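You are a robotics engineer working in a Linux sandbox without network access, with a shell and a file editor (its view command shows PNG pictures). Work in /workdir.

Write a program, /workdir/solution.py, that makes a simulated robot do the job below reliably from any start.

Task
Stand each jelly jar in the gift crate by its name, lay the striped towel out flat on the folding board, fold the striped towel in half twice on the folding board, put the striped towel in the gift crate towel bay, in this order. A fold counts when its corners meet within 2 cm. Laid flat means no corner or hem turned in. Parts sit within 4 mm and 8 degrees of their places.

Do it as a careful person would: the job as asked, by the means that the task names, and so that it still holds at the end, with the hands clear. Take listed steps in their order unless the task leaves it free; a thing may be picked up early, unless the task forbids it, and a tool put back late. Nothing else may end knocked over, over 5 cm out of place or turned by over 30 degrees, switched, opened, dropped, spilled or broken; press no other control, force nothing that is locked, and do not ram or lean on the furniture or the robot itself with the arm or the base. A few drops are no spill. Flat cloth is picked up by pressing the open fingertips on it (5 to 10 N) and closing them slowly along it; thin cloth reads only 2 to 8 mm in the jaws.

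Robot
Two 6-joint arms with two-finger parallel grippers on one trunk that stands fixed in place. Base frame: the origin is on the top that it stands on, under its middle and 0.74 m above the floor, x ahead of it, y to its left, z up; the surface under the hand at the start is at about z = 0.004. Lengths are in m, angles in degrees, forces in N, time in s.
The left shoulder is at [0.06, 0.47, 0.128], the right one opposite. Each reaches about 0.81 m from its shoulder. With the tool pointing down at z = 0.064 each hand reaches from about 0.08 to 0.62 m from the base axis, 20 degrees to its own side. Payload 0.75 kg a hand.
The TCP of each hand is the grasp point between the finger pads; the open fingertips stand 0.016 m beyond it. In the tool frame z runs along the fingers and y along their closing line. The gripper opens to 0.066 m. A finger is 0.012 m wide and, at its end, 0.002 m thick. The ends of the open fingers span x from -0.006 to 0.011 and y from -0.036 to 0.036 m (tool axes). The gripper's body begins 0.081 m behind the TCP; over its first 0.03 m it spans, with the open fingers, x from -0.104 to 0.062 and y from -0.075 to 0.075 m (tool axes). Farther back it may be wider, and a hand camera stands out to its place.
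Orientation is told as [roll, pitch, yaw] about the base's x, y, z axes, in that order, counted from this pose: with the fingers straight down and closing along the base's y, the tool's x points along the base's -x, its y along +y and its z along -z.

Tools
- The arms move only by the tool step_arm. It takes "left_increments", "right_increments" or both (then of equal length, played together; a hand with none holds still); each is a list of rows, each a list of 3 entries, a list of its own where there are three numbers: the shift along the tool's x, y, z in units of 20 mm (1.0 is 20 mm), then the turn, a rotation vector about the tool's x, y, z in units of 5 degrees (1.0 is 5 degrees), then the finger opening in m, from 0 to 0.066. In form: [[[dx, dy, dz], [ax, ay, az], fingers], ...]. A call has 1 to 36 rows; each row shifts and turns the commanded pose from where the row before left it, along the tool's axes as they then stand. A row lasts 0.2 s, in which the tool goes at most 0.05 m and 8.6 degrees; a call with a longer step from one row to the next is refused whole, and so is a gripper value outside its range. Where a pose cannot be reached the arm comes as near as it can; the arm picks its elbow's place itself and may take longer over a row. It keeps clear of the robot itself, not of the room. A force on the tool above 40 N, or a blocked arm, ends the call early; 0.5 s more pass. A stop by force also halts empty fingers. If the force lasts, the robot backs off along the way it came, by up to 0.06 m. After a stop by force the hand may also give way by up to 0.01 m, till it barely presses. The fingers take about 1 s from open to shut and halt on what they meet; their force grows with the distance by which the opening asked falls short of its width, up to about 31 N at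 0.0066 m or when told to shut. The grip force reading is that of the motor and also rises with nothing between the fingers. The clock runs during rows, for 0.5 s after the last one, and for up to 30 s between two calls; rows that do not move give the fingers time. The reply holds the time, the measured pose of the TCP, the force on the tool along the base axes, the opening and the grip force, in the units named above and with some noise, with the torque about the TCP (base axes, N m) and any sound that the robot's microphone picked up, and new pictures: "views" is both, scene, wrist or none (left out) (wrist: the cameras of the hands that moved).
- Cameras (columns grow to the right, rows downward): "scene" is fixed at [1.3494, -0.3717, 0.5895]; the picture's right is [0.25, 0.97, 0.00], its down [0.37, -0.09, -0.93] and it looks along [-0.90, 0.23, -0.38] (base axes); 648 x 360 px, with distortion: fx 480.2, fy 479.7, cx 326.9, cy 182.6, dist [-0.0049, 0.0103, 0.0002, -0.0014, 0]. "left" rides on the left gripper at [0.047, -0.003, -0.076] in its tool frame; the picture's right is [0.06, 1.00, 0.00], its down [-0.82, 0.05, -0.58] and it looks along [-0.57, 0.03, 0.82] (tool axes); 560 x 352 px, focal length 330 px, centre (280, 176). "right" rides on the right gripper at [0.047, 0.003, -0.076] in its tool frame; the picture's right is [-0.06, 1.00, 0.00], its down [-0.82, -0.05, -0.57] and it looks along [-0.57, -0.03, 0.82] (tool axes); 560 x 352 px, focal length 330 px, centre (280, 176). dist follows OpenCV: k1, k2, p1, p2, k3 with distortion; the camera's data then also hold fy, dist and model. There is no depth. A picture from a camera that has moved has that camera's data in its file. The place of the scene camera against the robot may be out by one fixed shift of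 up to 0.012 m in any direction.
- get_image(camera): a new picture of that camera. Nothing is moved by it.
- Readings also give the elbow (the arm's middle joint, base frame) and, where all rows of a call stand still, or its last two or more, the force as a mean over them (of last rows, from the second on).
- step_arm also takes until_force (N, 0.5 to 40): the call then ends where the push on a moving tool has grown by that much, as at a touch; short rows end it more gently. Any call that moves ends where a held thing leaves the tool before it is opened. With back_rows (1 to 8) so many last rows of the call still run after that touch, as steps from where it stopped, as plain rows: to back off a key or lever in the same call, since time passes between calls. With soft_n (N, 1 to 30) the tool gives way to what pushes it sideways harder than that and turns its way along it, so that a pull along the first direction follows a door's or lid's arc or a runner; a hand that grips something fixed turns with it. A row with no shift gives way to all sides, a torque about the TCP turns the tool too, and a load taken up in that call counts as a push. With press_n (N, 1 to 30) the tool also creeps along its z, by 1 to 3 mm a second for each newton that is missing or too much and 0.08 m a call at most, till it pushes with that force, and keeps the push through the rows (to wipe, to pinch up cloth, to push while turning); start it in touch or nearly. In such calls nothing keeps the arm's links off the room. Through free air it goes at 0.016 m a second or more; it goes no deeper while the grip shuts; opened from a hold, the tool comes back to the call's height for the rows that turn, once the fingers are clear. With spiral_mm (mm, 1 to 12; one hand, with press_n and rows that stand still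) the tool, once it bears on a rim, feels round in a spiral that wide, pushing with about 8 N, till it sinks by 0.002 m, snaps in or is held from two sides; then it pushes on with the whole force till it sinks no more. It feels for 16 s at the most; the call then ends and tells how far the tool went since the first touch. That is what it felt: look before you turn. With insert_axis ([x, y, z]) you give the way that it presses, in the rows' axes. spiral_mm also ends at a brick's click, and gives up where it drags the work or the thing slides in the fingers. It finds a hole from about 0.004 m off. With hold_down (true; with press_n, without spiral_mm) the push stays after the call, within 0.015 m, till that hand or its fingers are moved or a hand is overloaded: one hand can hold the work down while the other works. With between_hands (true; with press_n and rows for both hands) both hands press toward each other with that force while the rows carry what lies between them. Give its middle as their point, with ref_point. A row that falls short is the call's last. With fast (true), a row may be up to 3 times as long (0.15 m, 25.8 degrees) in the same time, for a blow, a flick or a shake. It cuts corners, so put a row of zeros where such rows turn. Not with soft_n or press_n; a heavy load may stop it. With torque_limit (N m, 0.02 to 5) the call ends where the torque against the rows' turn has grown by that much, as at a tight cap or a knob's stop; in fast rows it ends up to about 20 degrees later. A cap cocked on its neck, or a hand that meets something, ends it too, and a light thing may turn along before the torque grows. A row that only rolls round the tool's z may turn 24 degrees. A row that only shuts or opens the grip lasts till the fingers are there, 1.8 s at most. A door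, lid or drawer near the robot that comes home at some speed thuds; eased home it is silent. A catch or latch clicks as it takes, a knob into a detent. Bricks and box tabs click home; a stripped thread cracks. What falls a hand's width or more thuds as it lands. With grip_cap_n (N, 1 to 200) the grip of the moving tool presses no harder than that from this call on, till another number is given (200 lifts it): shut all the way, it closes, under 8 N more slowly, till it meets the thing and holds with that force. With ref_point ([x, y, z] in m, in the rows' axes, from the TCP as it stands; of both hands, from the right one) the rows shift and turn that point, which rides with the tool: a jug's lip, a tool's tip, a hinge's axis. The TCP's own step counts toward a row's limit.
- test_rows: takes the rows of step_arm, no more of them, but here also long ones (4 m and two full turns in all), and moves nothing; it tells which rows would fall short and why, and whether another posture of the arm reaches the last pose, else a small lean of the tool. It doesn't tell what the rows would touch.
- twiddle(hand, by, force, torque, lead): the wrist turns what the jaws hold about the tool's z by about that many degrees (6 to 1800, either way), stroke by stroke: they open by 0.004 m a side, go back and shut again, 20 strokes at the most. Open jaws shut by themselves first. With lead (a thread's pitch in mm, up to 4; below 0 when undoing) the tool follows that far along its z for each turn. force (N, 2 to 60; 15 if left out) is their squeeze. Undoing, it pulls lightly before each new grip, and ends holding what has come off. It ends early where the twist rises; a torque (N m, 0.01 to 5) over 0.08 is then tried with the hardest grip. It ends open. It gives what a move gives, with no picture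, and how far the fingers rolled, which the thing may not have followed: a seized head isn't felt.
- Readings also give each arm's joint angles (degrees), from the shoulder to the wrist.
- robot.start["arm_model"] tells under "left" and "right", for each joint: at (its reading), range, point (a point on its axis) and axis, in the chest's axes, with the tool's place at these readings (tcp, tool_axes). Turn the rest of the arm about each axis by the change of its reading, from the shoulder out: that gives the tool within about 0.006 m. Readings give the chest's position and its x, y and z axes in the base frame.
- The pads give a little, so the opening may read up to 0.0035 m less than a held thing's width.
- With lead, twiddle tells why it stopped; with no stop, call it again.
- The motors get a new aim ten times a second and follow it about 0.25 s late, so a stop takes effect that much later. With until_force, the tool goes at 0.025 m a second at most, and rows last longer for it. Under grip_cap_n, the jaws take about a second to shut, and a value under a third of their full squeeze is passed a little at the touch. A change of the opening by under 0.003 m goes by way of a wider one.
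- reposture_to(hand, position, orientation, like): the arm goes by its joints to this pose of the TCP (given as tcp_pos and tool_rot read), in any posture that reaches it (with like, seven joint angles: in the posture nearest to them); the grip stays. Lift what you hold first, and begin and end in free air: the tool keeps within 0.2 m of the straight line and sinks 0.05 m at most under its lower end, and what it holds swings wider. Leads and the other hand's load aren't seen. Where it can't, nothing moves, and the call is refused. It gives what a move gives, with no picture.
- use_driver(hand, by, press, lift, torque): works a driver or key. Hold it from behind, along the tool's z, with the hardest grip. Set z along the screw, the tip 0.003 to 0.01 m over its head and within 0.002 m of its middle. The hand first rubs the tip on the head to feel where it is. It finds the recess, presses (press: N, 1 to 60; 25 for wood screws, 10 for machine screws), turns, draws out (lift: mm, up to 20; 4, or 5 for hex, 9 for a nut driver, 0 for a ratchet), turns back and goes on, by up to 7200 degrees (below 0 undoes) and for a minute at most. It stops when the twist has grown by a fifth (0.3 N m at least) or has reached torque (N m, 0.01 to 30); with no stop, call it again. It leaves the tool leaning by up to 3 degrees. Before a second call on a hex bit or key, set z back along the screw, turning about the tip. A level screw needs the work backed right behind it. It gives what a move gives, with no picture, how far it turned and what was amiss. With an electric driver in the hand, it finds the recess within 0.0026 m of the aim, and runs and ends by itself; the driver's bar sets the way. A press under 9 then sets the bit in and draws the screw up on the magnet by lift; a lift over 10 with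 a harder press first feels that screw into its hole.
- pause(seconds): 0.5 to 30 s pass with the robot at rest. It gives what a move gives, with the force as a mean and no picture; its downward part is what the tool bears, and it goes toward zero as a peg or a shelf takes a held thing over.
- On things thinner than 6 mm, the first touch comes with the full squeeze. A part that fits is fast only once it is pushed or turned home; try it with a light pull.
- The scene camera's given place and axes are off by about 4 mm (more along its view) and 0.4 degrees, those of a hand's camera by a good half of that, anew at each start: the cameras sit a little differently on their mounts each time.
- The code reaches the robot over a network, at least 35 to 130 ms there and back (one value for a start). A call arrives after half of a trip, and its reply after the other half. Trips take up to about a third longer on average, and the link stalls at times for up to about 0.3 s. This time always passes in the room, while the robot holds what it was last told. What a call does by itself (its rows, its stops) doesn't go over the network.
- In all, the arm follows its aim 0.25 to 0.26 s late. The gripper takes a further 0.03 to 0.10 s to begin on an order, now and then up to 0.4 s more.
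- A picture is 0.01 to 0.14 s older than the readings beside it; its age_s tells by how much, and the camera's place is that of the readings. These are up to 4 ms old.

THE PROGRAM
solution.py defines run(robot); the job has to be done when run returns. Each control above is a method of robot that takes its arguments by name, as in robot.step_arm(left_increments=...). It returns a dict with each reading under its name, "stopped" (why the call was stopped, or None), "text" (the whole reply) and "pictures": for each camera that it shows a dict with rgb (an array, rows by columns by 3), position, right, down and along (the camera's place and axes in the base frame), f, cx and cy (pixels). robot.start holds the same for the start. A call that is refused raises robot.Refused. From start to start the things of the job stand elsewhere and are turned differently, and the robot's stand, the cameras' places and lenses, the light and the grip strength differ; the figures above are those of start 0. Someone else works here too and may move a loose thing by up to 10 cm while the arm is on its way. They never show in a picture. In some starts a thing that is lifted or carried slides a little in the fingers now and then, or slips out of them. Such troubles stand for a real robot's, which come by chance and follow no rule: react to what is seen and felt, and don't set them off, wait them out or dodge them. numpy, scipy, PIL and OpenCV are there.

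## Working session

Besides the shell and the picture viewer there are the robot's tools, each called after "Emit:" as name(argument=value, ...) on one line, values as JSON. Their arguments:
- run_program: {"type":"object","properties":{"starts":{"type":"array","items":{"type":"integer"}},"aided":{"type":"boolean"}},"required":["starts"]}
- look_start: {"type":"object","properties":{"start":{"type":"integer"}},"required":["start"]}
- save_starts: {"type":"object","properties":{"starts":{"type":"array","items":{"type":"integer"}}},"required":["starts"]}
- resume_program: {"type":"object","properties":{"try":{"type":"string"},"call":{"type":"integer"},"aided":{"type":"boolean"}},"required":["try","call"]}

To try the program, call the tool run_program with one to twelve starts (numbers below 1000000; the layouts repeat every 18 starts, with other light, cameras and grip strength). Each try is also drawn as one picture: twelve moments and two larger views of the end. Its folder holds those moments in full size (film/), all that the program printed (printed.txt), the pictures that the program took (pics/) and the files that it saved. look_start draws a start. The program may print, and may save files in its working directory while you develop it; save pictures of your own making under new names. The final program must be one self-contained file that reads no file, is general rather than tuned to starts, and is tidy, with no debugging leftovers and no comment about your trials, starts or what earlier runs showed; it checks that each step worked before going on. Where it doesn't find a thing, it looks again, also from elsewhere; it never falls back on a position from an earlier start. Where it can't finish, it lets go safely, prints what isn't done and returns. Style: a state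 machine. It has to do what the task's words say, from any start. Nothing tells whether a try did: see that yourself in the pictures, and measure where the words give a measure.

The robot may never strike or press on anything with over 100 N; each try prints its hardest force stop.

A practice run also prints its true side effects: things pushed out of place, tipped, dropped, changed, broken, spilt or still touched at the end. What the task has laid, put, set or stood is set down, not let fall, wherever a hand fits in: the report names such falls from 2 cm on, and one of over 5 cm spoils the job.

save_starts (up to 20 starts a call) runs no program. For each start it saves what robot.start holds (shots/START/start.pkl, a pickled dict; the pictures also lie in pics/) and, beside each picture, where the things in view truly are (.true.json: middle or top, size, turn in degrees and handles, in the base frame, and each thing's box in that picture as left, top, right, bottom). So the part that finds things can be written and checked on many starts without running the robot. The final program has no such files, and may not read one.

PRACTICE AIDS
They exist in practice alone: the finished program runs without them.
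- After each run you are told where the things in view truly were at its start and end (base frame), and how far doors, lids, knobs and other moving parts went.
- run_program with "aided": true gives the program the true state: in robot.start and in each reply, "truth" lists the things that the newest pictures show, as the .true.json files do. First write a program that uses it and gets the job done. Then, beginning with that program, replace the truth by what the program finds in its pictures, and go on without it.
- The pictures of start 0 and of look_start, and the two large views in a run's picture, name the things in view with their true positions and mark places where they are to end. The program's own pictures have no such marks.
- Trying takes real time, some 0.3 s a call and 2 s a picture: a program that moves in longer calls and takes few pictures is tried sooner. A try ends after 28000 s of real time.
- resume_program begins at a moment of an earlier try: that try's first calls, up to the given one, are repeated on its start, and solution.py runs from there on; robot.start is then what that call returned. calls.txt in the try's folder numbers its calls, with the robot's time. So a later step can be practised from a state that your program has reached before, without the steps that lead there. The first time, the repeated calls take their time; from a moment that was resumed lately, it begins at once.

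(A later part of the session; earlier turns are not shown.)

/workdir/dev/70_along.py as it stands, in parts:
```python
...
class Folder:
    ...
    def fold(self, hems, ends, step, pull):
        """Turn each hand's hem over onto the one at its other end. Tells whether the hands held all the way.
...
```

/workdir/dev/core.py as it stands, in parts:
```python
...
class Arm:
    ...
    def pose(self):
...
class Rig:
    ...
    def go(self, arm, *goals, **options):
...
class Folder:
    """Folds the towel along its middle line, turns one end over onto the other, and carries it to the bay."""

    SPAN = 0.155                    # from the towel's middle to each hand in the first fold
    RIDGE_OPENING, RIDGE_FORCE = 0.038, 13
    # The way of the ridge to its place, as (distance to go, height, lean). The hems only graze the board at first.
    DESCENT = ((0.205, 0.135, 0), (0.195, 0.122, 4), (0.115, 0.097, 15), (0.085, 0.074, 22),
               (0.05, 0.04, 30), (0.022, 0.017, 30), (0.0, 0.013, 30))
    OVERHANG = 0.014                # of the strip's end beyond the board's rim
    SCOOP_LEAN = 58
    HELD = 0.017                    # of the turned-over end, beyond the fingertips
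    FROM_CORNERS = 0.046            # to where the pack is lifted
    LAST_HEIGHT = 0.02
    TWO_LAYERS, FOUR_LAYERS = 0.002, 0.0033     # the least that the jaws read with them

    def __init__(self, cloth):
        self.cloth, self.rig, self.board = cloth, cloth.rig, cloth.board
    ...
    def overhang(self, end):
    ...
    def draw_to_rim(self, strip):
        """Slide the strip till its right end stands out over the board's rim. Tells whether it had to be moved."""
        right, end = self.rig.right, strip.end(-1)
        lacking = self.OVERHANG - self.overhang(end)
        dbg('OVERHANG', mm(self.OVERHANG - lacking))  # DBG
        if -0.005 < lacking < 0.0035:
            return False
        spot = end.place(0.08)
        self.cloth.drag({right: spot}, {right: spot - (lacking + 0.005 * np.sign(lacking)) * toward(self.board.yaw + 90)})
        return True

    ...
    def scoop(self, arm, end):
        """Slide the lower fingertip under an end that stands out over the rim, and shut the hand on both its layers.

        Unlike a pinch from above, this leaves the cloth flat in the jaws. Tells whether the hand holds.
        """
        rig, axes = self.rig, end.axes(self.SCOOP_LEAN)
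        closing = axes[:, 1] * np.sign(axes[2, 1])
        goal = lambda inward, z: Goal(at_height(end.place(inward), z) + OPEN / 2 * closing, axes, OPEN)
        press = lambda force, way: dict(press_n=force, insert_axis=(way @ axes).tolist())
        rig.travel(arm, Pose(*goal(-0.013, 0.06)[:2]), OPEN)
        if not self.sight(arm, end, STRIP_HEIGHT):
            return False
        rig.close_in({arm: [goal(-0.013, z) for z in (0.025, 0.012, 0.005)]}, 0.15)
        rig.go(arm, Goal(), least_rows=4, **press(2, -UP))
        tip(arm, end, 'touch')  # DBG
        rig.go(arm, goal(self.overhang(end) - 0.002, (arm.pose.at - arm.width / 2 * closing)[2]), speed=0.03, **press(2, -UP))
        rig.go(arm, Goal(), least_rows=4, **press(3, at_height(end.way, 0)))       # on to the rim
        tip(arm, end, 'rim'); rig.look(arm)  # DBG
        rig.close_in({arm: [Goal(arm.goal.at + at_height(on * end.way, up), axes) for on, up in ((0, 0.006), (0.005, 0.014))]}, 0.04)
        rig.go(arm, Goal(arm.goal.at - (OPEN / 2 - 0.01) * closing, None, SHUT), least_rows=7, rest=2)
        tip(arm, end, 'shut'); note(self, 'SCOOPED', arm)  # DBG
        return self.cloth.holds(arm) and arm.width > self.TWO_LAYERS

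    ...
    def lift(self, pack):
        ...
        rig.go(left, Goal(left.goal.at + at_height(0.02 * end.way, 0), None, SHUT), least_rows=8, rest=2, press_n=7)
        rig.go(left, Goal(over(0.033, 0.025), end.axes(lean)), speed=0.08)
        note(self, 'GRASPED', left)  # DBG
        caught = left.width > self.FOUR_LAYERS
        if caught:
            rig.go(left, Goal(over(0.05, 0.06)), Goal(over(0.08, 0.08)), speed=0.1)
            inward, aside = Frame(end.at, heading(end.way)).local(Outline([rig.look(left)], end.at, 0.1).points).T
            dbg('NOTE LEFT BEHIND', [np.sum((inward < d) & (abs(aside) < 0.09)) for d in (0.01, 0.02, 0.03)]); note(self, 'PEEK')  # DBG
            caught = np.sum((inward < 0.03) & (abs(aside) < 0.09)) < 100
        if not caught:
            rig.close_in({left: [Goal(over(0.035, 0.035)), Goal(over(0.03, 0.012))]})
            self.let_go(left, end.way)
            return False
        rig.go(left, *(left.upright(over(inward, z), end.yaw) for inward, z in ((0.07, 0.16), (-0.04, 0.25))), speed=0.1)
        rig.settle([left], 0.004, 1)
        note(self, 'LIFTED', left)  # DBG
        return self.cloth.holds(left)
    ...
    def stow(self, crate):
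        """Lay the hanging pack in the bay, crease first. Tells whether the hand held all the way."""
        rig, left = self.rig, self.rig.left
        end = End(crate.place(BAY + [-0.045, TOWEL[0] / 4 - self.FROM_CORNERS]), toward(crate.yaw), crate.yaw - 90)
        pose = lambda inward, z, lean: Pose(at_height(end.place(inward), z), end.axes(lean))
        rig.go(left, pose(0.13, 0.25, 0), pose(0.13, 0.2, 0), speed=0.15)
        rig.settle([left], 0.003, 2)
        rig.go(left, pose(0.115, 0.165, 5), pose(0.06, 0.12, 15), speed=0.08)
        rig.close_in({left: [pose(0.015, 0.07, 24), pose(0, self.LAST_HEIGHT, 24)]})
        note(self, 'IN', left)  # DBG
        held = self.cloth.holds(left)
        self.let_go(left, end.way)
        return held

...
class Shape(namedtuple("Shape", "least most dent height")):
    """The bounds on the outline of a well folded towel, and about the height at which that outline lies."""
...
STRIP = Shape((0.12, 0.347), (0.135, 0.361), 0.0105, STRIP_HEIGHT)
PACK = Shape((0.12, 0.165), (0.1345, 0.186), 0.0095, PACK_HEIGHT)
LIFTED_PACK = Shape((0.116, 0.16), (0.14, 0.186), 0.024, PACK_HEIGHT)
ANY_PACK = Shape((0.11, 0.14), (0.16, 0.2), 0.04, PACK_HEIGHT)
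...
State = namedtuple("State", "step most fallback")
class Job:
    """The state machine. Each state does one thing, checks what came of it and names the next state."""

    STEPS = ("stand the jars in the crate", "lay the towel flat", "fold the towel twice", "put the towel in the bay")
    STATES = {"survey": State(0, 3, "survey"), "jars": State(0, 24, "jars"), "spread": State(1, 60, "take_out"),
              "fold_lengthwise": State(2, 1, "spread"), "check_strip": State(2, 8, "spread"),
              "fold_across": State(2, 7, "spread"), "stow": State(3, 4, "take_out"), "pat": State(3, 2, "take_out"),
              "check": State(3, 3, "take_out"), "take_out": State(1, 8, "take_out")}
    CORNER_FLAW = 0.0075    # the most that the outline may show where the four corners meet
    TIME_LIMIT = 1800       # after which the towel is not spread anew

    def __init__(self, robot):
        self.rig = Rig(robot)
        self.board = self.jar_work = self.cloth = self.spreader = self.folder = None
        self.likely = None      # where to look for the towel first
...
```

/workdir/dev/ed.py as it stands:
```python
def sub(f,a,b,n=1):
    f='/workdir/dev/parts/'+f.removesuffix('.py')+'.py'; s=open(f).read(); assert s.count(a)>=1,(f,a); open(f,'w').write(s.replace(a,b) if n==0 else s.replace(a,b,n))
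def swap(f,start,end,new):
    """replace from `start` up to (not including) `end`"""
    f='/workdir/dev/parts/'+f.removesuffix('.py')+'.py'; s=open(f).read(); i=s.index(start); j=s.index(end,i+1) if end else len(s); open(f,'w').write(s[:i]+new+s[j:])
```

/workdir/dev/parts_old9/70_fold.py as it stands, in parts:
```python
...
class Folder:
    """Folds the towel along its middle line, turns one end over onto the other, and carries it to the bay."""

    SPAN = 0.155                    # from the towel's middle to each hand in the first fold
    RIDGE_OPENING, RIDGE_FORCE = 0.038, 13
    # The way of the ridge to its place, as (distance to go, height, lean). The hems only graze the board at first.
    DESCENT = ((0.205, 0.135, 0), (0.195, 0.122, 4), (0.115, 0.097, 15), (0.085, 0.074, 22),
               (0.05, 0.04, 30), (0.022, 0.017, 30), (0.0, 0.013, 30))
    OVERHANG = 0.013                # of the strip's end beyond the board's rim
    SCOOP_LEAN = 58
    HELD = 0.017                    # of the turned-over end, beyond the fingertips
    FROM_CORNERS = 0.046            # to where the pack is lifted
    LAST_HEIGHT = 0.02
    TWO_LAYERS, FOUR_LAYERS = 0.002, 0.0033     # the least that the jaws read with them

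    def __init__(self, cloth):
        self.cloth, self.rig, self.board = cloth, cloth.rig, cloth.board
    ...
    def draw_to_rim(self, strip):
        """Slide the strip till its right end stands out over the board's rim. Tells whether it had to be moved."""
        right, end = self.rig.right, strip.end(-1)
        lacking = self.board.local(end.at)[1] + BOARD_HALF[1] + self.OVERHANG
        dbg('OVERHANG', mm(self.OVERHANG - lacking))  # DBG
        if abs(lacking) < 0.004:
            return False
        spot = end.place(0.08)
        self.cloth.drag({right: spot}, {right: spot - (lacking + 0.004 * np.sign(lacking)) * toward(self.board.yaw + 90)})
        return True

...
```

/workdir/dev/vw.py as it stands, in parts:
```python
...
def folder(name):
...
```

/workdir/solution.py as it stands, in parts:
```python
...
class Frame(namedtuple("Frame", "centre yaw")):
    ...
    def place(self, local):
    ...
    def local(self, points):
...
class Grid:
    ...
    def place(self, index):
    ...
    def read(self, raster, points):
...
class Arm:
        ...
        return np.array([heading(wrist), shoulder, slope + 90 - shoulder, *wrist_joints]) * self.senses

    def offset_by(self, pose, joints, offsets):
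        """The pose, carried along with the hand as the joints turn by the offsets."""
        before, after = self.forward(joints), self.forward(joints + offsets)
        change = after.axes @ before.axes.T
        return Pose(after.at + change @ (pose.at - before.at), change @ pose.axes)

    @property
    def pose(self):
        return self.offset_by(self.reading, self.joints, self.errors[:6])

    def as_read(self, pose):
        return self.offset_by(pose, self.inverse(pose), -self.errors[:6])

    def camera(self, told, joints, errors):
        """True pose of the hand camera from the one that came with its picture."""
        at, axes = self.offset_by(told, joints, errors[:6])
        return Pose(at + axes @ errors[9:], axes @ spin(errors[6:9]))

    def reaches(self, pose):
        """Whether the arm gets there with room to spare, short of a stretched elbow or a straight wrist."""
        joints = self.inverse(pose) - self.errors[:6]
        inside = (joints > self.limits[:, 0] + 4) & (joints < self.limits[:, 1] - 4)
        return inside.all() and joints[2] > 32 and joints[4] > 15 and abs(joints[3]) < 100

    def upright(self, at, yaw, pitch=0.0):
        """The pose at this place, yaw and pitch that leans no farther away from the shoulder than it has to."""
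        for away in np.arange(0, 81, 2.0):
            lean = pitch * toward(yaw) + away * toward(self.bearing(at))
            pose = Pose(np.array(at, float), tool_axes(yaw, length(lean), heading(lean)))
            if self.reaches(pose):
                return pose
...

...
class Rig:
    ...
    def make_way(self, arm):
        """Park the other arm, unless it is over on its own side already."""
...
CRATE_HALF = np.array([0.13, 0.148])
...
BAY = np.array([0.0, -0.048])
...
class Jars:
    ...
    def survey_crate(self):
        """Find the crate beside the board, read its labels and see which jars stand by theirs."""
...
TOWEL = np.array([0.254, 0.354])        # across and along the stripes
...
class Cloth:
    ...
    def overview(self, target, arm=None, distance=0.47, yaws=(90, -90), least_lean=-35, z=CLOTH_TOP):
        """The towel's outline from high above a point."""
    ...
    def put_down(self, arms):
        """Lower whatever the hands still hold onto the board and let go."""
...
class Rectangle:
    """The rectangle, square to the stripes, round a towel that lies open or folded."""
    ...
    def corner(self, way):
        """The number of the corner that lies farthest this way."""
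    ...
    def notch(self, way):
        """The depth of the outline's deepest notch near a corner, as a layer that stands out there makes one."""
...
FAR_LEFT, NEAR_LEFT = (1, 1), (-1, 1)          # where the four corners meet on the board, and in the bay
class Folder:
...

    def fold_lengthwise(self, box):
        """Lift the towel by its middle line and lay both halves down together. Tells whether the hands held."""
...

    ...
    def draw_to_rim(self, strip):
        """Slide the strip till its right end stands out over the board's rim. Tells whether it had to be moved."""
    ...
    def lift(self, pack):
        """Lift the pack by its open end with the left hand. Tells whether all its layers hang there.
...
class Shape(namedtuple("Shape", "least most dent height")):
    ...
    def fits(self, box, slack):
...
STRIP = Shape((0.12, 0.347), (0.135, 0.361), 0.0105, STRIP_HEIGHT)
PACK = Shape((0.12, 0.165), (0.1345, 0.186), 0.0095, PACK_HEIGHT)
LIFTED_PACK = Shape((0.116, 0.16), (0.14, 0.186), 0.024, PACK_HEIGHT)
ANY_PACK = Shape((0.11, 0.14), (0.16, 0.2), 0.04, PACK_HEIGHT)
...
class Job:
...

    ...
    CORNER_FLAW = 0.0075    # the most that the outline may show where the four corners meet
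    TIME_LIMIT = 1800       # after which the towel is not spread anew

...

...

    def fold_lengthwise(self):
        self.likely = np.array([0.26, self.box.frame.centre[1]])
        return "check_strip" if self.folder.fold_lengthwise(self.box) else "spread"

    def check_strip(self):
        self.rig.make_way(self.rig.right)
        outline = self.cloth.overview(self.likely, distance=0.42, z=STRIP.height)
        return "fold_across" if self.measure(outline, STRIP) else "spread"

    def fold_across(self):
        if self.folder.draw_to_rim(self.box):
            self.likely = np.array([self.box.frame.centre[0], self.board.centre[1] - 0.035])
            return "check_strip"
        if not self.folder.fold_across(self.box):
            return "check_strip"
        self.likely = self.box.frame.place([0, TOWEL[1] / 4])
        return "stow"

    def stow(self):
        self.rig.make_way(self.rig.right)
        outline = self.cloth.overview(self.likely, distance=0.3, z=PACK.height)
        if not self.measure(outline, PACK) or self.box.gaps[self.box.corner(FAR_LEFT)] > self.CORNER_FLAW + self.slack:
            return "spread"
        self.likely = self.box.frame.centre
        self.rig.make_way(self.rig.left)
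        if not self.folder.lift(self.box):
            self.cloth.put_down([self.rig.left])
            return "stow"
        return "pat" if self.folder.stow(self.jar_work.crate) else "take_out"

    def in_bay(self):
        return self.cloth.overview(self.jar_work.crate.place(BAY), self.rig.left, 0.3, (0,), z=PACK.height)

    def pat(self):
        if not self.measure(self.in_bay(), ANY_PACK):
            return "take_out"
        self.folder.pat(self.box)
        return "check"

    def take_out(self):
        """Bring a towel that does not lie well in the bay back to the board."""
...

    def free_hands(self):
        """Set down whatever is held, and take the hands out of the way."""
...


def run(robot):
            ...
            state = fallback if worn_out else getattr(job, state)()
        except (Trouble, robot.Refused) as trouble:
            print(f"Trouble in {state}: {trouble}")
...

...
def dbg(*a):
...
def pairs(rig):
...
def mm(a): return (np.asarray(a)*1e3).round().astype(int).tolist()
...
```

View /workdir/tmp/m.png

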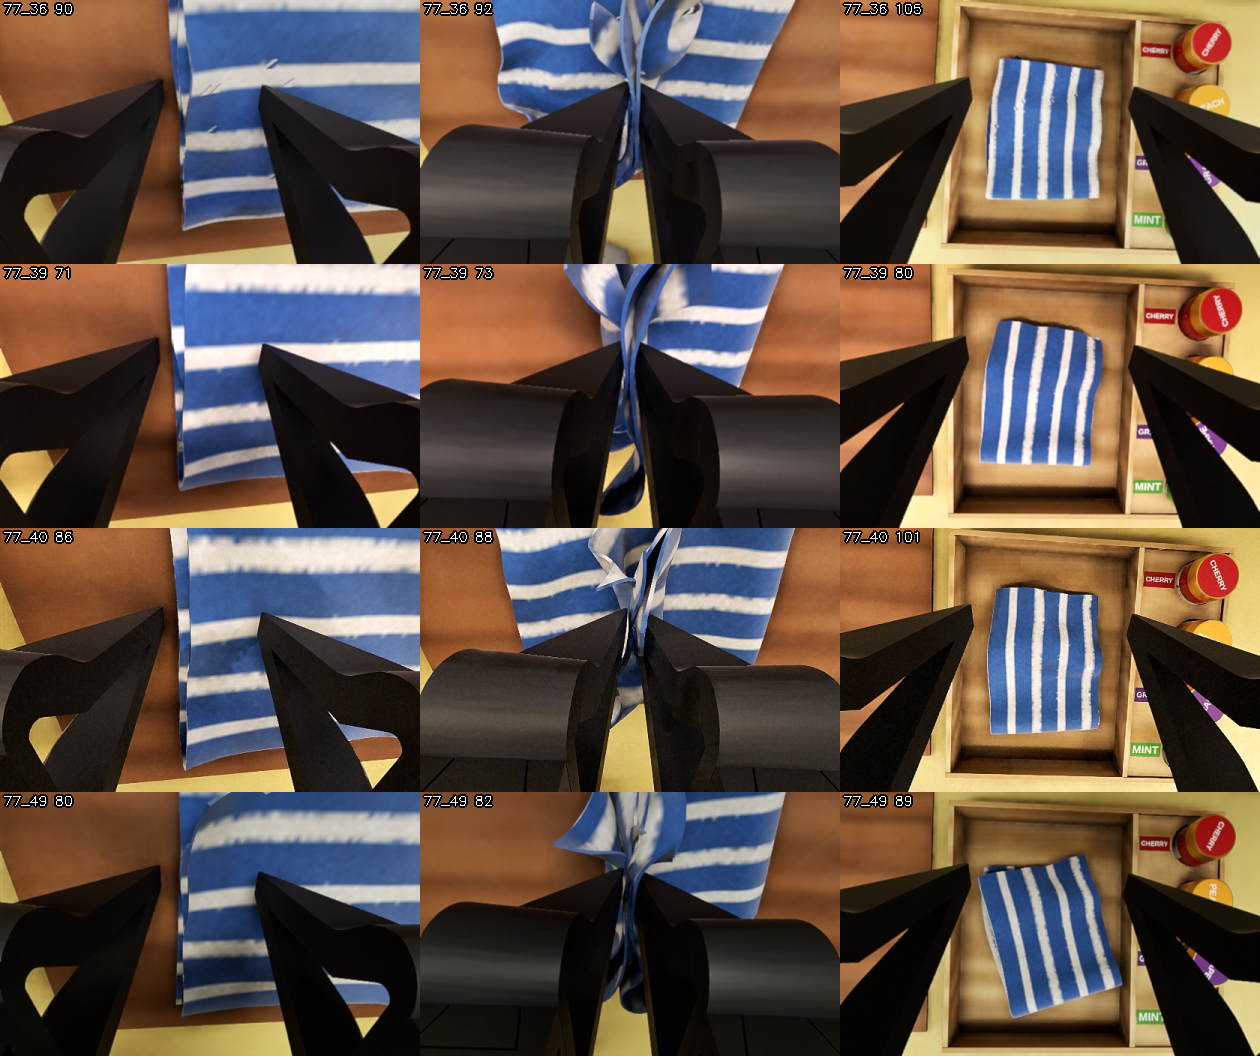

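```bash
cd /workdir/dev; ls ../runs/077_start39 ../runs/077_start39/pics | head -24; grep -n "CRATE_HALF =\|^BAY\|CRATE_FLOOR\b.*=\|WALL" parts/33_crate.py; python - <<'E'
from ed import *
F='70_fold'
sub(F,"OVERHANG = 0.014 ","OVERHANG = 0.013 ")
sub(F,"-0.005 < lacking < 0.0035","-0.0025 < lacking < 0.004")
sub(F,"lacking + 0.005 * np.sign(lacking)","lacking + 0.004 * np.sign(lacking)")
sub(F,"self.overhang(end) - 0.002","self.overhang(end) - 0.003")
sub(F,"np.sum((inward < 0.03) & (abs(aside) < 0.09)) < 100","np.sum((inward < 0.02) & (abs(aside) < 0.09)) < 150")
sub(F,'"""Lay the hanging pack in the bay, crease first. Tells whether the hand held all the way."""','''"""Lay the hanging pack in the bay, crease first. Tells whether the hand held all the way.

        It is drawn out nearly taut, since slack would roll the open end under as the hand lets go.
        """''')
sub(F,"pose(0.13, 0.25, 0), pose(0.13, 0.2, 0)","pose(0.135, 0.25, 0), pose(0.135, 0.2, 0)")
sub(F,"pose(0.115, 0.165, 5), pose(0.06, 0.12, 15), speed=0.08","pose(0.13, 0.165, 5), pose(0.113, 0.14, 10), pose(0.06, 0.11, 17), speed=0.08")
sub(F,"[pose(0.015, 0.07, 24), pose(0, self.LAST_HEIGHT, 24)]","[pose(0.008, 0.062, 24), pose(-0.006, self.LAST_HEIGHT, 24)]")
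F='80_job'
sub(F,"LIFTED_PACK = Shape((0.116, 0.16)","LIFTED_PACK = Shape((0.116, 0.1705)")
sub(F,"(0.1345, 0.186), 0.0095","(0.1345, 0.182), 0.0095")
sub(F,'"stow": State(3, 4,','"stow": State(3, 2,')
E
```

```text
../runs/077_start39:
calls.txt
dbg.txt
dump.pkl
film
film.png
pics
printed.txt
solution.py

../runs/077_start39/pics:
000_left.json
000_left.png
000_right.json
000_right.png
000_scene.json
000_scene.png
003_scene.json
003_scene.png
005_left.json
005_left.png
008_left.json
008_left.png
010_left.json
4:CRATE_HALF = np.array([0.13, 0.148])
5:CRATE_FLOOR, HOLE_PLATE, HOLE_RADIUS = 0.006, 0.037, 0.0235
8:BAY = np.array([0.0, -0.048])
```

```bash
cd /workdir/dev; python - <<'E'
from ed import *
F='70_fold'
sub(F,"pose(0.135, 0.25, 0), pose(0.135, 0.2, 0)","pose(0.138, 0.25, 0), pose(0.138, 0.2, 0)")
sub(F,"pose(0.13, 0.165, 5), pose(0.113, 0.14, 10)","pose(0.132, 0.165, 5), pose(0.114, 0.14, 10)")
F='80_job'
swap(F,"    @property\n    def slack","    def fold_lengthwise",'''    @property
    def last_round(self):
        """Whether too little time is left to spread and fold the towel anew."""
        return self.rig.time > self.TIME_LIMIT - self.ROUND

    @property
    def slack(self):
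        return 0.008 if self.last_round else 0

    def measure(self, outline, shape, slack):
        """Keep the folded towel's rectangle. Tells whether it has this shape."""
        self.box = Rectangle(outline) if outline.area > 0.012 else None
        dbg('RESULT', shape.least, pairs(self.rig), self.box and ('| size', mm(self.box.size), 'gaps', mm(self.box.gaps), 'dent', mm(self.box.dents.max()), 'notch', mm(self.box.notch(NEAR_LEFT)), mm(self.box.notch(FAR_LEFT)), self.box.whole, self.box.frame))  # DBG
        return bool(self.box) and shape.fits(self.box, slack)

    def redo(self, state, why):
        size = "" if self.box is None else " (%.3f by %.3f m)" % tuple(self.box.size)
        print(f"Starting over with the towel at {self.rig.time:.0f} s: {why}{size}")
        return state

''')
swap(F,"    def fold_lengthwise(self):","    def free_hands",'''    def fold_lengthwise(self):
        """Make the first fold."""
        self.likely = np.array([0.26, self.box.frame.centre[1]])
        return "check_strip" if self.folder.fold_lengthwise(self.box) else self.redo("spread", "a hand lost it")

    def check_strip(self):
        """See that the towel lies folded in half, with no layer standing out."""
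        self.rig.make_way(self.rig.right)
        outline = self.cloth.overview(self.likely, distance=0.42, z=STRIP.height)
        return "fold_across" if self.measure(outline, STRIP, self.slack) else self.redo("spread", "the first fold is uneven")

    def fold_across(self):
        """Make the second fold, once the strip's end stands out over the rim."""
        if self.folder.draw_to_rim(self.box):
            self.likely = np.array([self.box.frame.centre[0], self.board.centre[1] - 0.035])
            return "check_strip"
        if not self.folder.fold_across(self.box):
            return "check_strip"
        self.likely = self.box.frame.place([0, TOWEL[1] / 4])
        return "stow"

    def stow(self):
        """See that the corners meet, and carry the pack to the bay."""
        self.rig.make_way(self.rig.right)
        outline = self.cloth.overview(self.likely, distance=0.3, z=PACK.height)
        if not (self.measure(outline, PACK, self.slack)
                and self.box.gaps[self.box.corner(FAR_LEFT)] < self.CORNER_FLAW + self.slack):
            return self.redo("spread", "the second fold is uneven")
        self.likely = self.box.frame.centre
        self.rig.make_way(self.rig.left)
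        if not self.folder.lift(self.box):
            self.cloth.put_down([self.rig.left])
            return "stow"
        return "pat" if self.folder.stow(self.jar_work.crate) else self.redo("take_out", "the hand lost it")

    def in_bay(self):
        return self.cloth.overview(self.jar_work.crate.place(BAY), self.rig.left, 0.3, (0,), z=PACK.height)

    def pat(self):
        """Smooth the pack in the bay."""
        if not self.measure(self.in_bay(), ANY_PACK, 0):
            return self.redo("take_out", "it came undone in the bay")
        self.folder.pat(self.box)
        return "check"

    def take_out(self):
        """Bring a towel that does not lie well in the bay back to the board."""
        outline, crate = self.in_bay(), self.jar_work.crate
        if (abs(crate.local(outline.points)) < CRATE_HALF).all(axis=1).sum() < 300:
            return "spread"
        self.folder.take_out(outline, crate)
        return "take_out"

    def check(self):
        """See that the towel lies folded in its bay and that all jars still stand."""
        if not (self.measure(self.in_bay(), LIFTED_PACK, 0) and self.box.notch(NEAR_LEFT) < self.CORNER_FLAW):
            if not self.last_round:
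                return self.redo("take_out", "it lies unevenly in the bay")
            print("Not done: the towel lies in the bay, but its corners are not seen to meet")
        self.jar_work.survey_crate()
        return "jars" if self.jar_work.to_do else "done"

''')
sub(F,"    TIME_LIMIT = 1800       # after which the towel is not spread anew","    TIME_LIMIT = 1650       # s, after which the towel is spread no more\n    ROUND = 250             # s, about the least that it takes to spread it anew")
sub(F,"        except (Trouble, robot.Refused) as trouble:","        except (Trouble, robot.Refused, ValueError, IndexError) as trouble:     # the last two: nothing found in a picture")
E
python build.py final; cd ..; grep -n "dbg\|note(self\|DBG\|truth\|TRUE(\|pairs(\| tip(arm\|open(" solution.py; awk 'length>125' solution.py | wc -l; cat > /tmp/names.py <<'E'
import ast,builtins,symtable
src=open('/workdir/solution.py').read(); ns={}; exec(src,ns)
def walk(t):
    for s in t.get_symbols():
        if s.is_global() and s.is_referenced() and s.get_name() not in ns and not hasattr(builtins,s.get_name()): print('UNDEF',t.get_name(),s.get_name())
        if t.get_type()=='function' and s.is_local() and s.is_assigned() and not s.is_referenced() and not s.is_parameter() and s.get_name()!='_' and not any(s.get_name() in [x.get_name() for x in c.get_symbols()] for c in t.get_children()): print('unused',t.get_name(),s.get_name())
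    for c in t.get_children(): walk(c)
walk(symtable.symtable(src,'s','exec'))
import re
for n in ast.walk(ast.parse(src)):
    if isinstance(n,(ast.FunctionDef,ast.ClassDef)) and len(re.findall(r'\b'+n.name+r'\b',src))<2: print('never used',n.name)
for k in re.findall(r'\b[A-Z][A-Z_]{2,}\b',src):
    if len(re.findall(r'\b'+k+r'\b',src))<2: print('const',k)
E
python /tmp/names.py; sed -n '/^def run/,$p' solution.py; sed -n 24,40p solution.py
```

```text
1920 lines
700:    def note(self, view):
746:            self.note(self.look_down(arm, target, yaws))
7
UNDEF top x
unused move first
unused board_edge_points tracks
unused calibrate search
unused find_crate lids
unused find_crate slots
unused read_labels patch
unused read_labels colours
unused read_labels flavour
unused tip stripes
unused pinch_pose most
unused __init__ tips
unused lay path
unused lay y
unused lay ridge
unused draw end
unused fold_lengthwise crease
unused fold_lengthwise ends
unused fold_lengthwise routes
unused fold_lengthwise spots
unused fold_lengthwise yaws
unused fold_lengthwise leans
unused fold_lengthwise poses
unused open_upward upward
const TCP
const INTER_LINEAR
const BORDER_CONSTANT
const INTER_NEAREST
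const RETR_EXTERNAL
const CHAIN_APPROX_NONE
def run(robot):
    job, state = Job(robot), "survey"
    while state != "done":
        step, most, fallback = job.STATES[state]
        job.entered[state] += 1
        worn_out = job.entered[state] > most
        if worn_out and fallback == state or step == 1 and job.rig.time > job.TIME_LIMIT:
            print("Giving up. Not done:", "; ".join(job.STEPS[step:]))
            break
        try:
            state = fallback if worn_out else getattr(job, state)()
        except (Trouble, robot.Refused, ValueError, IndexError) as trouble:     # the last two: nothing found in a picture
            print(f"Trouble in {state}: {trouble}")
            job.free_hands()
            state = fallback
    job.free_hands()
    """A step did not work; the message says what was seen or felt."""


# ---------------------------------------------------------------- geometry

FINGERS_DOWN = np.diag([-1.0, 1.0, -1.0])
Pose = namedtuple("Pose", "at axes")


def turn(axis, degrees):
    """Rotation matrix about base axis 0, 1 or 2."""
    c, s = np.cos(np.radians(degrees)), np.sin(np.radians(degrees))
    i, j = (axis + 1) % 3, (axis + 2) % 3
    matrix = np.eye(3)
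    matrix[i, i], matrix[i, j], matrix[j, i], matrix[j, j] = c, -s, s, c
    return matrix
```

Emit:
run_program(starts=[100,101,102,103,104,105,106,107,108,109,110,111])

```text
start 100: the program ran to its end; ended at 1114 s after 697 calls; force stops 0; side effects: none; picture: runs/078_start100/film.png
truly, at the start (base frame, m): cherry jelly jar middle [-0.005, 0.184, 0.032], turned 110.0 degrees; peach jelly jar middle [0.067, 0.079, 0.032], turned -6.0 degrees; grape jelly jar middle [0.142, 0.261, 0.032], turned -78.0 degrees; mint jelly jar middle [0.136, 0.155, 0.032], turned -167.0 degrees; striped towel middle [0.373, -0.465, 0.02], its own corners [[0.278, -0.529, 0.017], [0.306, -0.462, 0.001], [0.388, -0.368, 0.001], [0.352, -0.523, 0.032]], 25% lying open; folding board top [0.31, -0.145, 0.004], turned 90.0 degrees; gift crate towel bay top [0.345, 0.192, 0.006], turned 90.0 degrees; gift crate middle [0.345, 0.24, 0.021], turned 90.0 degrees
truly, at the end (base frame, m): cherry jelly jar middle [0.252, 0.353, 0.038], turned 172.0 degrees; peach jelly jar middle [0.314, 0.352, 0.038], turned -52.0 degrees; grape jelly jar middle [0.374, 0.353, 0.038], turned -49.0 degrees; mint jelly jar middle [0.438, 0.353, 0.038], turned -121.0 degrees; striped towel middle [0.373, -0.465, 0.02], its own corners [[0.278, -0.529, 0.017], [0.306, -0.462, 0.001], [0.388, -0.368, 0.001], [0.352, -0.523, 0.032]], 25% lying open; folding board top [0.31, -0.145, 0.004], turned 90.0 degrees; gift crate towel bay top [0.344, 0.192, 0.006], turned 90.0 degrees; gift crate middle [0.344, 0.24, 0.021], turned 90.0 degrees
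Trouble in jars: no jar of peach is seen standing in reach
Trouble in jars: no jar of peach is seen standing in reach
Trouble in jars: no jar of peach is seen standing in reach
Trouble in jars: no jar of peach is seen standing in reach
Trouble in jars: no jar of peach is seen standing in reach
Trouble in jars: no jar of peach is seen standing in reach
Trouble in jars: no jar of peach is seen standing in reach
Trouble in jars: no jar of peach is seen standing in reach
Trouble in jars: no jar of peach is seen standing in reach
Trouble in jars: no jar of peach is seen standing in reach
Trouble in jars: no jar of peach is seen standing in reach
Trouble in jars: no jar of peach is seen standing in reach
Trouble in jars: no jar of peach is seen standing in reach
Trouble in jars: no jar of peach is seen standing in reach
Trouble in jars: no jar of peach is seen standing in reach
Trouble in jars: no jar of peach is seen standing in reach
Trouble in jars: no jar of peach is seen standing in reach
Giving up. Not done: stand the jars in the crate; lay the towel flat; fold the towel twice; put the towel in the bay

start 101: the program ran to its end; ended at 485 s after 312 calls; force stops 0; side effects: none; picture: runs/078_start101/film.png
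truly, at the start (base frame, m): cherry jelly jar middle [0.015, 0.235, 0.032], turned 152.0 degrees; peach jelly jar middle [0.153, 0.109, 0.032], turned -51.0 degrees; grape jelly jar middle [0.081, 0.313, 0.032], turned 58.0 degrees; mint jelly jar middle [0.139, 0.228, 0.032], turned 98.0 degrees; striped towel middle [0.398, -0.468, 0.018], its own corners [[0.317, -0.56, 0.001], [0.326, -0.5, 0.001], [0.388, -0.358, 0.004], [0.419, -0.487, 0.025]], 28% lying open; folding board top [0.31, -0.145, 0.004], turned 90.0 degrees; gift crate towel bay top [0.345, 0.192, 0.006], turned 90.0 degrees; gift crate middle [0.345, 0.24, 0.021], turned 90.0 degrees
truly, at the end (base frame, m): cherry jelly jar middle [0.253, 0.356, 0.038], turned -148.0 degrees; peach jelly jar middle [0.313, 0.356, 0.038], turned -14.0 degrees; grape jelly jar middle [0.377, 0.353, 0.038], turned 108.0 degrees; mint jelly jar middle [0.439, 0.352, 0.038], turned 125.0 degrees; striped towel middle [0.354, 0.209, 0.01], its own corners [[0.264, 0.251, 0.007], [0.266, 0.257, 0.008], [0.263, 0.253, 0.009], [0.262, 0.255, 0.015]], 26% lying open; folding board top [0.31, -0.145, 0.004], turned 90.0 degrees; gift crate towel bay top [0.344, 0.192, 0.006], turned 90.0 degrees; gift crate middle [0.344, 0.24, 0.021], turned 90.0 degrees

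start 102: the program ran to its end; ended at 1669 s after 994 calls; force stops 12, the hardest at 40 N; side effects: none; picture: runs/078_start102/film.png
truly, at the start (base frame, m): cherry jelly jar middle [-0.005, 0.258, 0.032], turned 72.0 degrees; peach jelly jar middle [0.08, 0.143, 0.032], turned -74.0 degrees; grape jelly jar middle [0.247, 0.533, 0.032], turned -174.0 degrees; mint jelly jar middle [0.142, 0.256, 0.032], turned 111.0 degrees; striped towel middle [0.352, -0.379, 0.019], its own corners [[0.297, -0.479, 0.011], [0.288, -0.414, 0.001], [0.343, -0.29, 0.001], [0.341, -0.42, 0.012]], 24% lying open; folding board top [0.31, -0.045, 0.004], turned 90.0 degrees; gift crate towel bay top [0.345, 0.292, 0.006], turned 90.0 degrees; gift crate middle [0.345, 0.34, 0.021], turned 90.0 degrees
truly, at the end (base frame, m): cherry jelly jar middle [0.252, 0.452, 0.038], turned 162.0 degrees; peach jelly jar middle [0.316, 0.452, 0.038], turned -28.0 degrees; grape jelly jar middle [0.378, 0.453, 0.038], turned 124.0 degrees; mint jelly jar middle [0.44, 0.452, 0.038], turned 141.0 degrees; striped towel middle [0.214, -0.031, 0.008], its own corners [[0.128, -0.201, 0.001], [0.315, -0.204, 0.005], [0.338, 0.142, 0.005], [0.099, 0.121, 0.004]], 86% lying open; folding board top [0.31, -0.045, 0.004], turned 90.0 degrees; gift crate towel bay top [0.345, 0.292, 0.006], turned 90.0 degrees; gift crate middle [0.345, 0.34, 0.021], turned 90.0 degrees
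Giving up. Not done: lay the towel flat; fold the towel twice; put the towel in the bay

start 103: the program ran to its end; ended at 1534 s after 922 calls; force stops 0; side effects: none; picture: runs/078_start103/film.png
truly, at the start (base frame, m): cherry jelly jar middle [0.115, 0.282, 0.032], turned -61.0 degrees; peach jelly jar middle [0.088, 0.086, 0.032], turned -48.0 degrees; grape jelly jar middle [0.006, 0.294, 0.032], turned -96.0 degrees; mint jelly jar middle [0.001, 0.177, 0.032], turned 33.0 degrees; striped towel middle [0.38, -0.492, 0.019], its own corners [[0.273, -0.545, 0.001], [0.286, -0.478, 0.009], [0.435, -0.397, 0.001], [0.359, -0.513, 0.022]], 25% lying open; folding board top [0.31, -0.145, 0.004], turned 90.0 degrees; gift crate towel bay top [0.345, 0.192, 0.006], turned 90.0 degrees; gift crate middle [0.345, 0.24, 0.021], turned 90.0 degrees
truly, at the end (base frame, m): cherry jelly jar middle [0.254, 0.356, 0.038], turned -12.0 degrees; peach jelly jar middle [0.315, 0.355, 0.038], turned -42.0 degrees; grape jelly jar middle [0.375, 0.356, 0.038], turned -30.0 degrees; mint jelly jar middle [0.439, 0.355, 0.038], turned 93.0 degrees; striped towel middle [0.349, 0.2, 0.01], its own corners [[0.26, 0.241, 0.02], [0.265, 0.243, 0.015], [0.266, 0.247, 0.029], [0.278, 0.23, 0.011]], 26% lying open; folding board top [0.31, -0.145, 0.004], turned 90.0 degrees; gift crate towel bay top [0.344, 0.192, 0.006], turned 90.0 degrees; gift crate middle [0.344, 0.24, 0.021], turned 90.0 degrees
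Starting over with the towel at 545 s: the first fold is uneven (0.134 by 0.360 m)
Starting over with the towel at 1188 s: the first fold is uneven (0.123 by 0.355 m)

start 104: the program ran to its end; ended at 1744 s after 979 calls; force stops 0; side effects: none; picture: runs/078_start104/film.png
truly, at the start (base frame, m): cherry jelly jar middle [0.108, 0.275, 0.032], turned -164.0 degrees; peach jelly jar middle [0.046, 0.091, 0.032], turned -88.0 degrees; grape jelly jar middle [0.035, 0.329, 0.032], turned -169.0 degrees; mint jelly jar middle [0.166, 0.151, 0.032], turned 122.0 degrees; striped towel middle [0.387, -0.465, 0.02], its own corners [[0.275, -0.493, 0.028], [0.326, -0.466, 0.001], [0.459, -0.406, 0.001], [0.387, -0.522, 0.019]], 27% lying open; folding board top [0.31, -0.145, 0.004], turned 90.0 degrees; gift crate towel bay top [0.345, 0.192, 0.006], turned 90.0 degrees; gift crate middle [0.345, 0.24, 0.021], turned 90.0 degrees
truly, at the end (base frame, m): cherry jelly jar middle [0.253, 0.356, 0.038], turned -128.0 degrees; peach jelly jar middle [0.315, 0.356, 0.038], turned -57.0 degrees; grape jelly jar middle [0.376, 0.356, 0.038], turned -98.0 degrees; mint jelly jar middle [0.439, 0.354, 0.038], turned 154.0 degrees; striped towel middle [0.403, -0.157, 0.007], its own corners [[0.304, -0.351, 0.005], [0.487, -0.307, 0.001], [0.509, 0.024, 0.022], [0.292, -0.017, 0.018]], 87% lying open; folding board top [0.31, -0.145, 0.004], turned 90.0 degrees; gift crate towel bay top [0.345, 0.192, 0.006], turned 90.0 degrees; gift crate middle [0.345, 0.24, 0.021], turned 90.0 degrees
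Giving up. Not done: lay the towel flat; fold the towel twice; put the towel in the bay

start 105: the program ran to its end; ended at 1732 s after 1040 calls; force stops 4, the hardest at 40 N; side effects: none; picture: runs/078_start105/film.png
truly, at the start (base frame, m): cherry jelly jar middle [0.073, 0.222, 0.032], turned -98.0 degrees; peach jelly jar middle [0.086, -0.037, 0.032], turned -89.0 degrees; grape jelly jar middle [0.119, 0.332, 0.032], turned 108.0 degrees; mint jelly jar middle [0.155, 0.205, 0.032], turned 141.0 degrees; striped towel middle [0.339, -0.46, 0.02], its own corners [[0.25, -0.527, 0.021], [0.27, -0.451, 0.001], [0.37, -0.382, 0.001], [0.334, -0.473, 0.034]], 24% lying open; folding board top [0.31, -0.145, 0.004], turned 90.0 degrees; gift crate towel bay top [0.345, 0.192, 0.006], turned 90.0 degrees; gift crate middle [0.345, 0.24, 0.021], turned 90.0 degrees
truly, at the end (base frame, m): cherry jelly jar middle [0.254, 0.355, 0.038], turned -53.0 degrees; peach jelly jar middle [0.315, 0.354, 0.038], turned -42.0 degrees; grape jelly jar middle [0.377, 0.354, 0.038], turned 142.0 degrees; mint jelly jar middle [0.44, 0.356, 0.038], turned 171.0 degrees; striped towel middle [0.42, -0.138, 0.007], its own corners [[0.514, -0.313, 0.001], [0.318, -0.282, 0.021], [0.329, 0.05, 0.005], [0.509, -0.03, 0.019]], 79% lying open; folding board top [0.31, -0.145, 0.004], turned 90.0 degrees; gift crate middle [0.345, 0.24, 0.021], turned 90.0 degrees
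Giving up. Not done: lay the towel flat; fold the towel twice; put the towel in the bay

start 106: the program ran to its end; ended at 638 s after 400 calls; force stops 0; side effects: none; picture: runs/078_start106/film.png
truly, at the start (base frame, m): cherry jelly jar middle [0.069, 0.186, 0.032], turned 132.0 degrees; peach jelly jar middle [0.082, -0.059, 0.032], turned -18.0 degrees; grape jelly jar middle [0.032, 0.338, 0.032], turned -109.0 degrees; mint jelly jar middle [0.151, 0.23, 0.032], turned 87.0 degrees; striped towel middle [0.327, -0.432, 0.019], its own corners [[0.222, -0.465, 0.012], [0.274, -0.431, 0.001], [0.376, -0.351, 0.001], [0.318, -0.467, 0.03]], 22% lying open; folding board top [0.31, -0.145, 0.004], turned 90.0 degrees; gift crate towel bay top [0.345, 0.192, 0.006], turned 90.0 degrees; gift crate middle [0.345, 0.24, 0.021], turned 90.0 degrees
truly, at the end (base frame, m): cherry jelly jar middle [0.251, 0.352, 0.038], turned -173.0 degrees; peach jelly jar middle [0.315, 0.353, 0.038], turned 31.0 degrees; grape jelly jar middle [0.377, 0.352, 0.038], turned -13.0 degrees; mint jelly jar middle [0.438, 0.353, 0.038], turned 117.0 degrees; striped towel middle [0.354, 0.199, 0.014], its own corners [[0.262, 0.243, 0.011], [0.257, 0.238, 0.01], [0.264, 0.236, 0.008], [0.261, 0.227, 0.009]], 25% lying open; folding board top [0.31, -0.145, 0.004], turned 90.0 degrees; gift crate middle [0.345, 0.24, 0.021], turned 90.0 degrees

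start 107: the program ran to its end; ended at 1673 s after 961 calls; force stops 0; side effects: none; picture: runs/078_start107/film.png
truly, at the start (base frame, m): cherry jelly jar middle [0.081, 0.219, 0.032], turned 71.0 degrees; peach jelly jar middle [0.098, 0.082, 0.032], turned 0.0 degrees; grape jelly jar middle [0.153, 0.246, 0.032], turned 1.0 degrees; mint jelly jar middle [0.161, 0.162, 0.032], turned 84.0 degrees; striped towel middle [0.325, -0.464, 0.018], its own corners [[0.235, -0.493, 0.004], [0.265, -0.468, 0.001], [0.371, -0.397, 0.006], [0.338, -0.509, 0.033]], 27% lying open; folding board top [0.31, -0.195, 0.004], turned 90.0 degrees; gift crate towel bay top [0.345, 0.142, 0.006], turned 90.0 degrees; gift crate middle [0.345, 0.19, 0.021], turned 90.0 degrees
truly, at the end (base frame, m): cherry jelly jar middle [0.254, 0.304, 0.038], turned 121.0 degrees; peach jelly jar middle [0.315, 0.303, 0.038], turned 50.0 degrees; grape jelly jar middle [0.376, 0.303, 0.038], turned 29.0 degrees; mint jelly jar middle [0.44, 0.304, 0.038], turned 115.0 degrees; striped towel middle [0.397, -0.185, 0.005], its own corners [[0.515, 0.001, 0.001], [0.261, -0.021, 0.005], [0.28, -0.37, 0.007], [0.51, -0.342, 0.02]], 98% lying open; folding board top [0.31, -0.195, 0.004], turned 90.0 degrees; gift crate towel bay top [0.345, 0.142, 0.006], turned 90.0 degrees; gift crate middle [0.345, 0.19, 0.021], turned 90.0 degrees
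Starting over with the towel at 427 s: the first fold is uneven (0.133 by 0.360 m)
Giving up. Not done: lay the towel flat; fold the towel twice; put the towel in the bay

start 108: the program ran to its end; ended at 992 s after 597 calls; force stops 1, the hardest at 40 N; side effects: none; picture: runs/078_start108/film.png
truly, at the start (base frame, m): cherry jelly jar middle [0.158, 0.366, 0.032], turned 126.0 degrees; peach jelly jar middle [0.076, 0.221, 0.032], turned 45.0 degrees; grape jelly jar middle [0.002, 0.319, 0.032], turned 115.0 degrees; mint jelly jar middle [0.161, 0.205, 0.032], turned 68.0 degrees; striped towel middle [0.313, -0.366, 0.02], its own corners [[0.209, -0.391, 0.017], [0.257, -0.363, 0.001], [0.318, -0.275, 0.009], [0.277, -0.421, 0.001]], 23% lying open; folding board top [0.31, -0.095, 0.004], turned 90.0 degrees; gift crate towel bay top [0.345, 0.242, 0.006], turned 90.0 degrees; gift crate middle [0.345, 0.29, 0.021], turned 90.0 degrees
truly, at the end (base frame, m): cherry jelly jar middle [0.252, 0.402, 0.038], turned 151.0 degrees; peach jelly jar middle [0.314, 0.402, 0.038], turned 91.0 degrees; grape jelly jar middle [0.376, 0.402, 0.038], turned -166.0 degrees; mint jelly jar middle [0.438, 0.405, 0.038], turned 99.0 degrees; striped towel middle [0.348, 0.253, 0.012], its own corners [[0.271, 0.313, 0.008], [0.271, 0.306, 0.007], [0.273, 0.312, 0.016], [0.266, 0.304, 0.009]], 26% lying open; folding board top [0.31, -0.095, 0.004], turned 90.0 degrees; gift crate towel bay top [0.345, 0.242, 0.006], turned 90.0 degrees; gift crate middle [0.345, 0.29, 0.021], turned 90.0 degrees
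Starting over with the towel at 500 s: the first fold is uneven (0.140 by 0.358 m)

start 109: the program ran to its end; ended at 1248 s after 773 calls; force stops 0; side effects: none; picture: runs/078_start109/film.png
truly, at the start (base frame, m): cherry jelly jar middle [0.156, 0.361, 0.032], turned -122.0 degrees; peach jelly jar middle [0.065, 0.113, 0.032], turned 1.0 degrees; grape jelly jar middle [0.068, 0.33, 0.032], turned -34.0 degrees; mint jelly jar middle [0.078, 0.176, 0.032], turned 83.0 degrees; striped towel middle [0.429, -0.373, 0.018], its own corners [[0.314, -0.39, 0.015], [0.369, -0.368, 0.001], [0.492, -0.298, 0.001], [0.475, -0.414, 0.045]], 26% lying open; folding board top [0.31, -0.095, 0.004], turned 90.0 degrees; gift crate towel bay top [0.345, 0.242, 0.006], turned 90.0 degrees; gift crate middle [0.345, 0.29, 0.021], turned 90.0 degrees
truly, at the end (base frame, m): cherry jelly jar middle [0.253, 0.403, 0.038], turned -93.0 degrees; peach jelly jar middle [0.316, 0.405, 0.038], turned 36.0 degrees; grape jelly jar middle [0.376, 0.403, 0.038], turned 43.0 degrees; mint jelly jar middle [0.44, 0.404, 0.038], turned 129.0 degrees; striped towel middle [0.349, 0.251, 0.01], its own corners [[0.26, 0.292, 0.026], [0.259, 0.288, 0.025], [0.26, 0.289, 0.014], [0.26, 0.287, 0.012]], 27% lying open; folding board top [0.31, -0.095, 0.004], turned 90.0 degrees; gift crate towel bay top [0.345, 0.242, 0.006], turned 90.0 degrees; gift crate middle [0.345, 0.29, 0.021], turned 90.0 degrees
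Starting over with the towel at 461 s: the second fold is uneven (0.128 by 0.179 m)

start 110: the program ran to its end; ended at 984 s after 583 calls; force stops 3, the hardest at 45 N; side effects: none; picture: runs/078_start110/film.png
truly, at the start (base frame, m): cherry jelly jar middle [0.16, 0.224, 0.032], turned 153.0 degrees; peach jelly jar middle [0.153, 0.114, 0.032], turned -76.0 degrees; grape jelly jar middle [0.218, 0.399, 0.032], turned -114.0 degrees; mint jelly jar middle [0.085, 0.084, 0.032], turned 100.0 degrees; striped towel middle [0.349, -0.545, 0.017], its own corners [[0.234, -0.59, 0.01], [0.293, -0.526, 0.001], [0.381, -0.439, 0.001], [0.393, -0.586, 0.041]], 30% lying open; folding board top [0.31, -0.195, 0.004], turned 90.0 degrees; gift crate towel bay top [0.345, 0.142, 0.006], turned 90.0 degrees; gift crate middle [0.345, 0.19, 0.021], turned 90.0 degrees
truly, at the end (base frame, m): cherry jelly jar middle [0.237, 0.307, 0.038], turned 172.0 degrees; peach jelly jar middle [0.299, 0.294, 0.038], turned -50.0 degrees; grape jelly jar middle [0.36, 0.285, 0.038], turned -140.0 degrees; mint jelly jar middle [0.419, 0.273, 0.038], turned 137.0 degrees; striped towel middle [0.345, 0.149, 0.013], its own corners [[0.263, 0.207, 0.017], [0.268, 0.208, 0.014], [0.271, 0.209, 0.013], [0.27, 0.207, 0.011]], 25% lying open; folding board top [0.31, -0.195, 0.004], turned 90.0 degrees; gift crate towel bay top [0.3, 0.131, 0.006], turned 80.0 degrees; gift crate middle [0.308, 0.178, 0.021], turned 80.0 degrees
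Starting over with the towel at 504 s: the second fold is uneven (0.128 by 0.177 m)

start 111: the program ran to its end; ended at 1264 s after 761 calls; force stops 2, the hardest at 40 N; side effects: none; picture: runs/078_start111/film.png
truly, at the start (base frame, m): cherry jelly jar middle [0.149, 0.227, 0.032], turned 176.0 degrees; peach jelly jar middle [0.031, 0.119, 0.032], turned 179.0 degrees; grape jelly jar middle [0.039, 0.273, 0.032], turned 152.0 degrees; mint jelly jar middle [0.108, 0.044, 0.032], turned -102.0 degrees; striped towel middle [0.331, -0.417, 0.018], its own corners [[0.224, -0.436, 0.021], [0.273, -0.385, 0.001], [0.388, -0.351, 0.001], [0.367, -0.468, 0.042]], 26% lying open; folding board top [0.31, -0.145, 0.004], turned 90.0 degrees; gift crate towel bay top [0.345, 0.192, 0.006], turned 90.0 degrees; gift crate middle [0.345, 0.24, 0.021], turned 90.0 degrees
truly, at the end (base frame, m): cherry jelly jar middle [0.254, 0.354, 0.038], turned -156.0 degrees; peach jelly jar middle [0.316, 0.353, 0.038], turned -137.0 degrees; grape jelly jar middle [0.377, 0.354, 0.038], turned -147.0 degrees; mint jelly jar middle [0.44, 0.354, 0.038], turned -57.0 degrees; striped towel middle [0.354, 0.201, 0.012], its own corners [[0.262, 0.216, 0.007], [0.27, 0.246, 0.007], [0.26, 0.242, 0.017], [0.282, 0.23, 0.017]], 26% lying open; folding board top [0.31, -0.145, 0.004], turned 90.0 degrees; gift crate towel bay top [0.345, 0.192, 0.006], turned 90.0 degrees; gift crate middle [0.345, 0.24, 0.021], turned 90.0 degrees
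```

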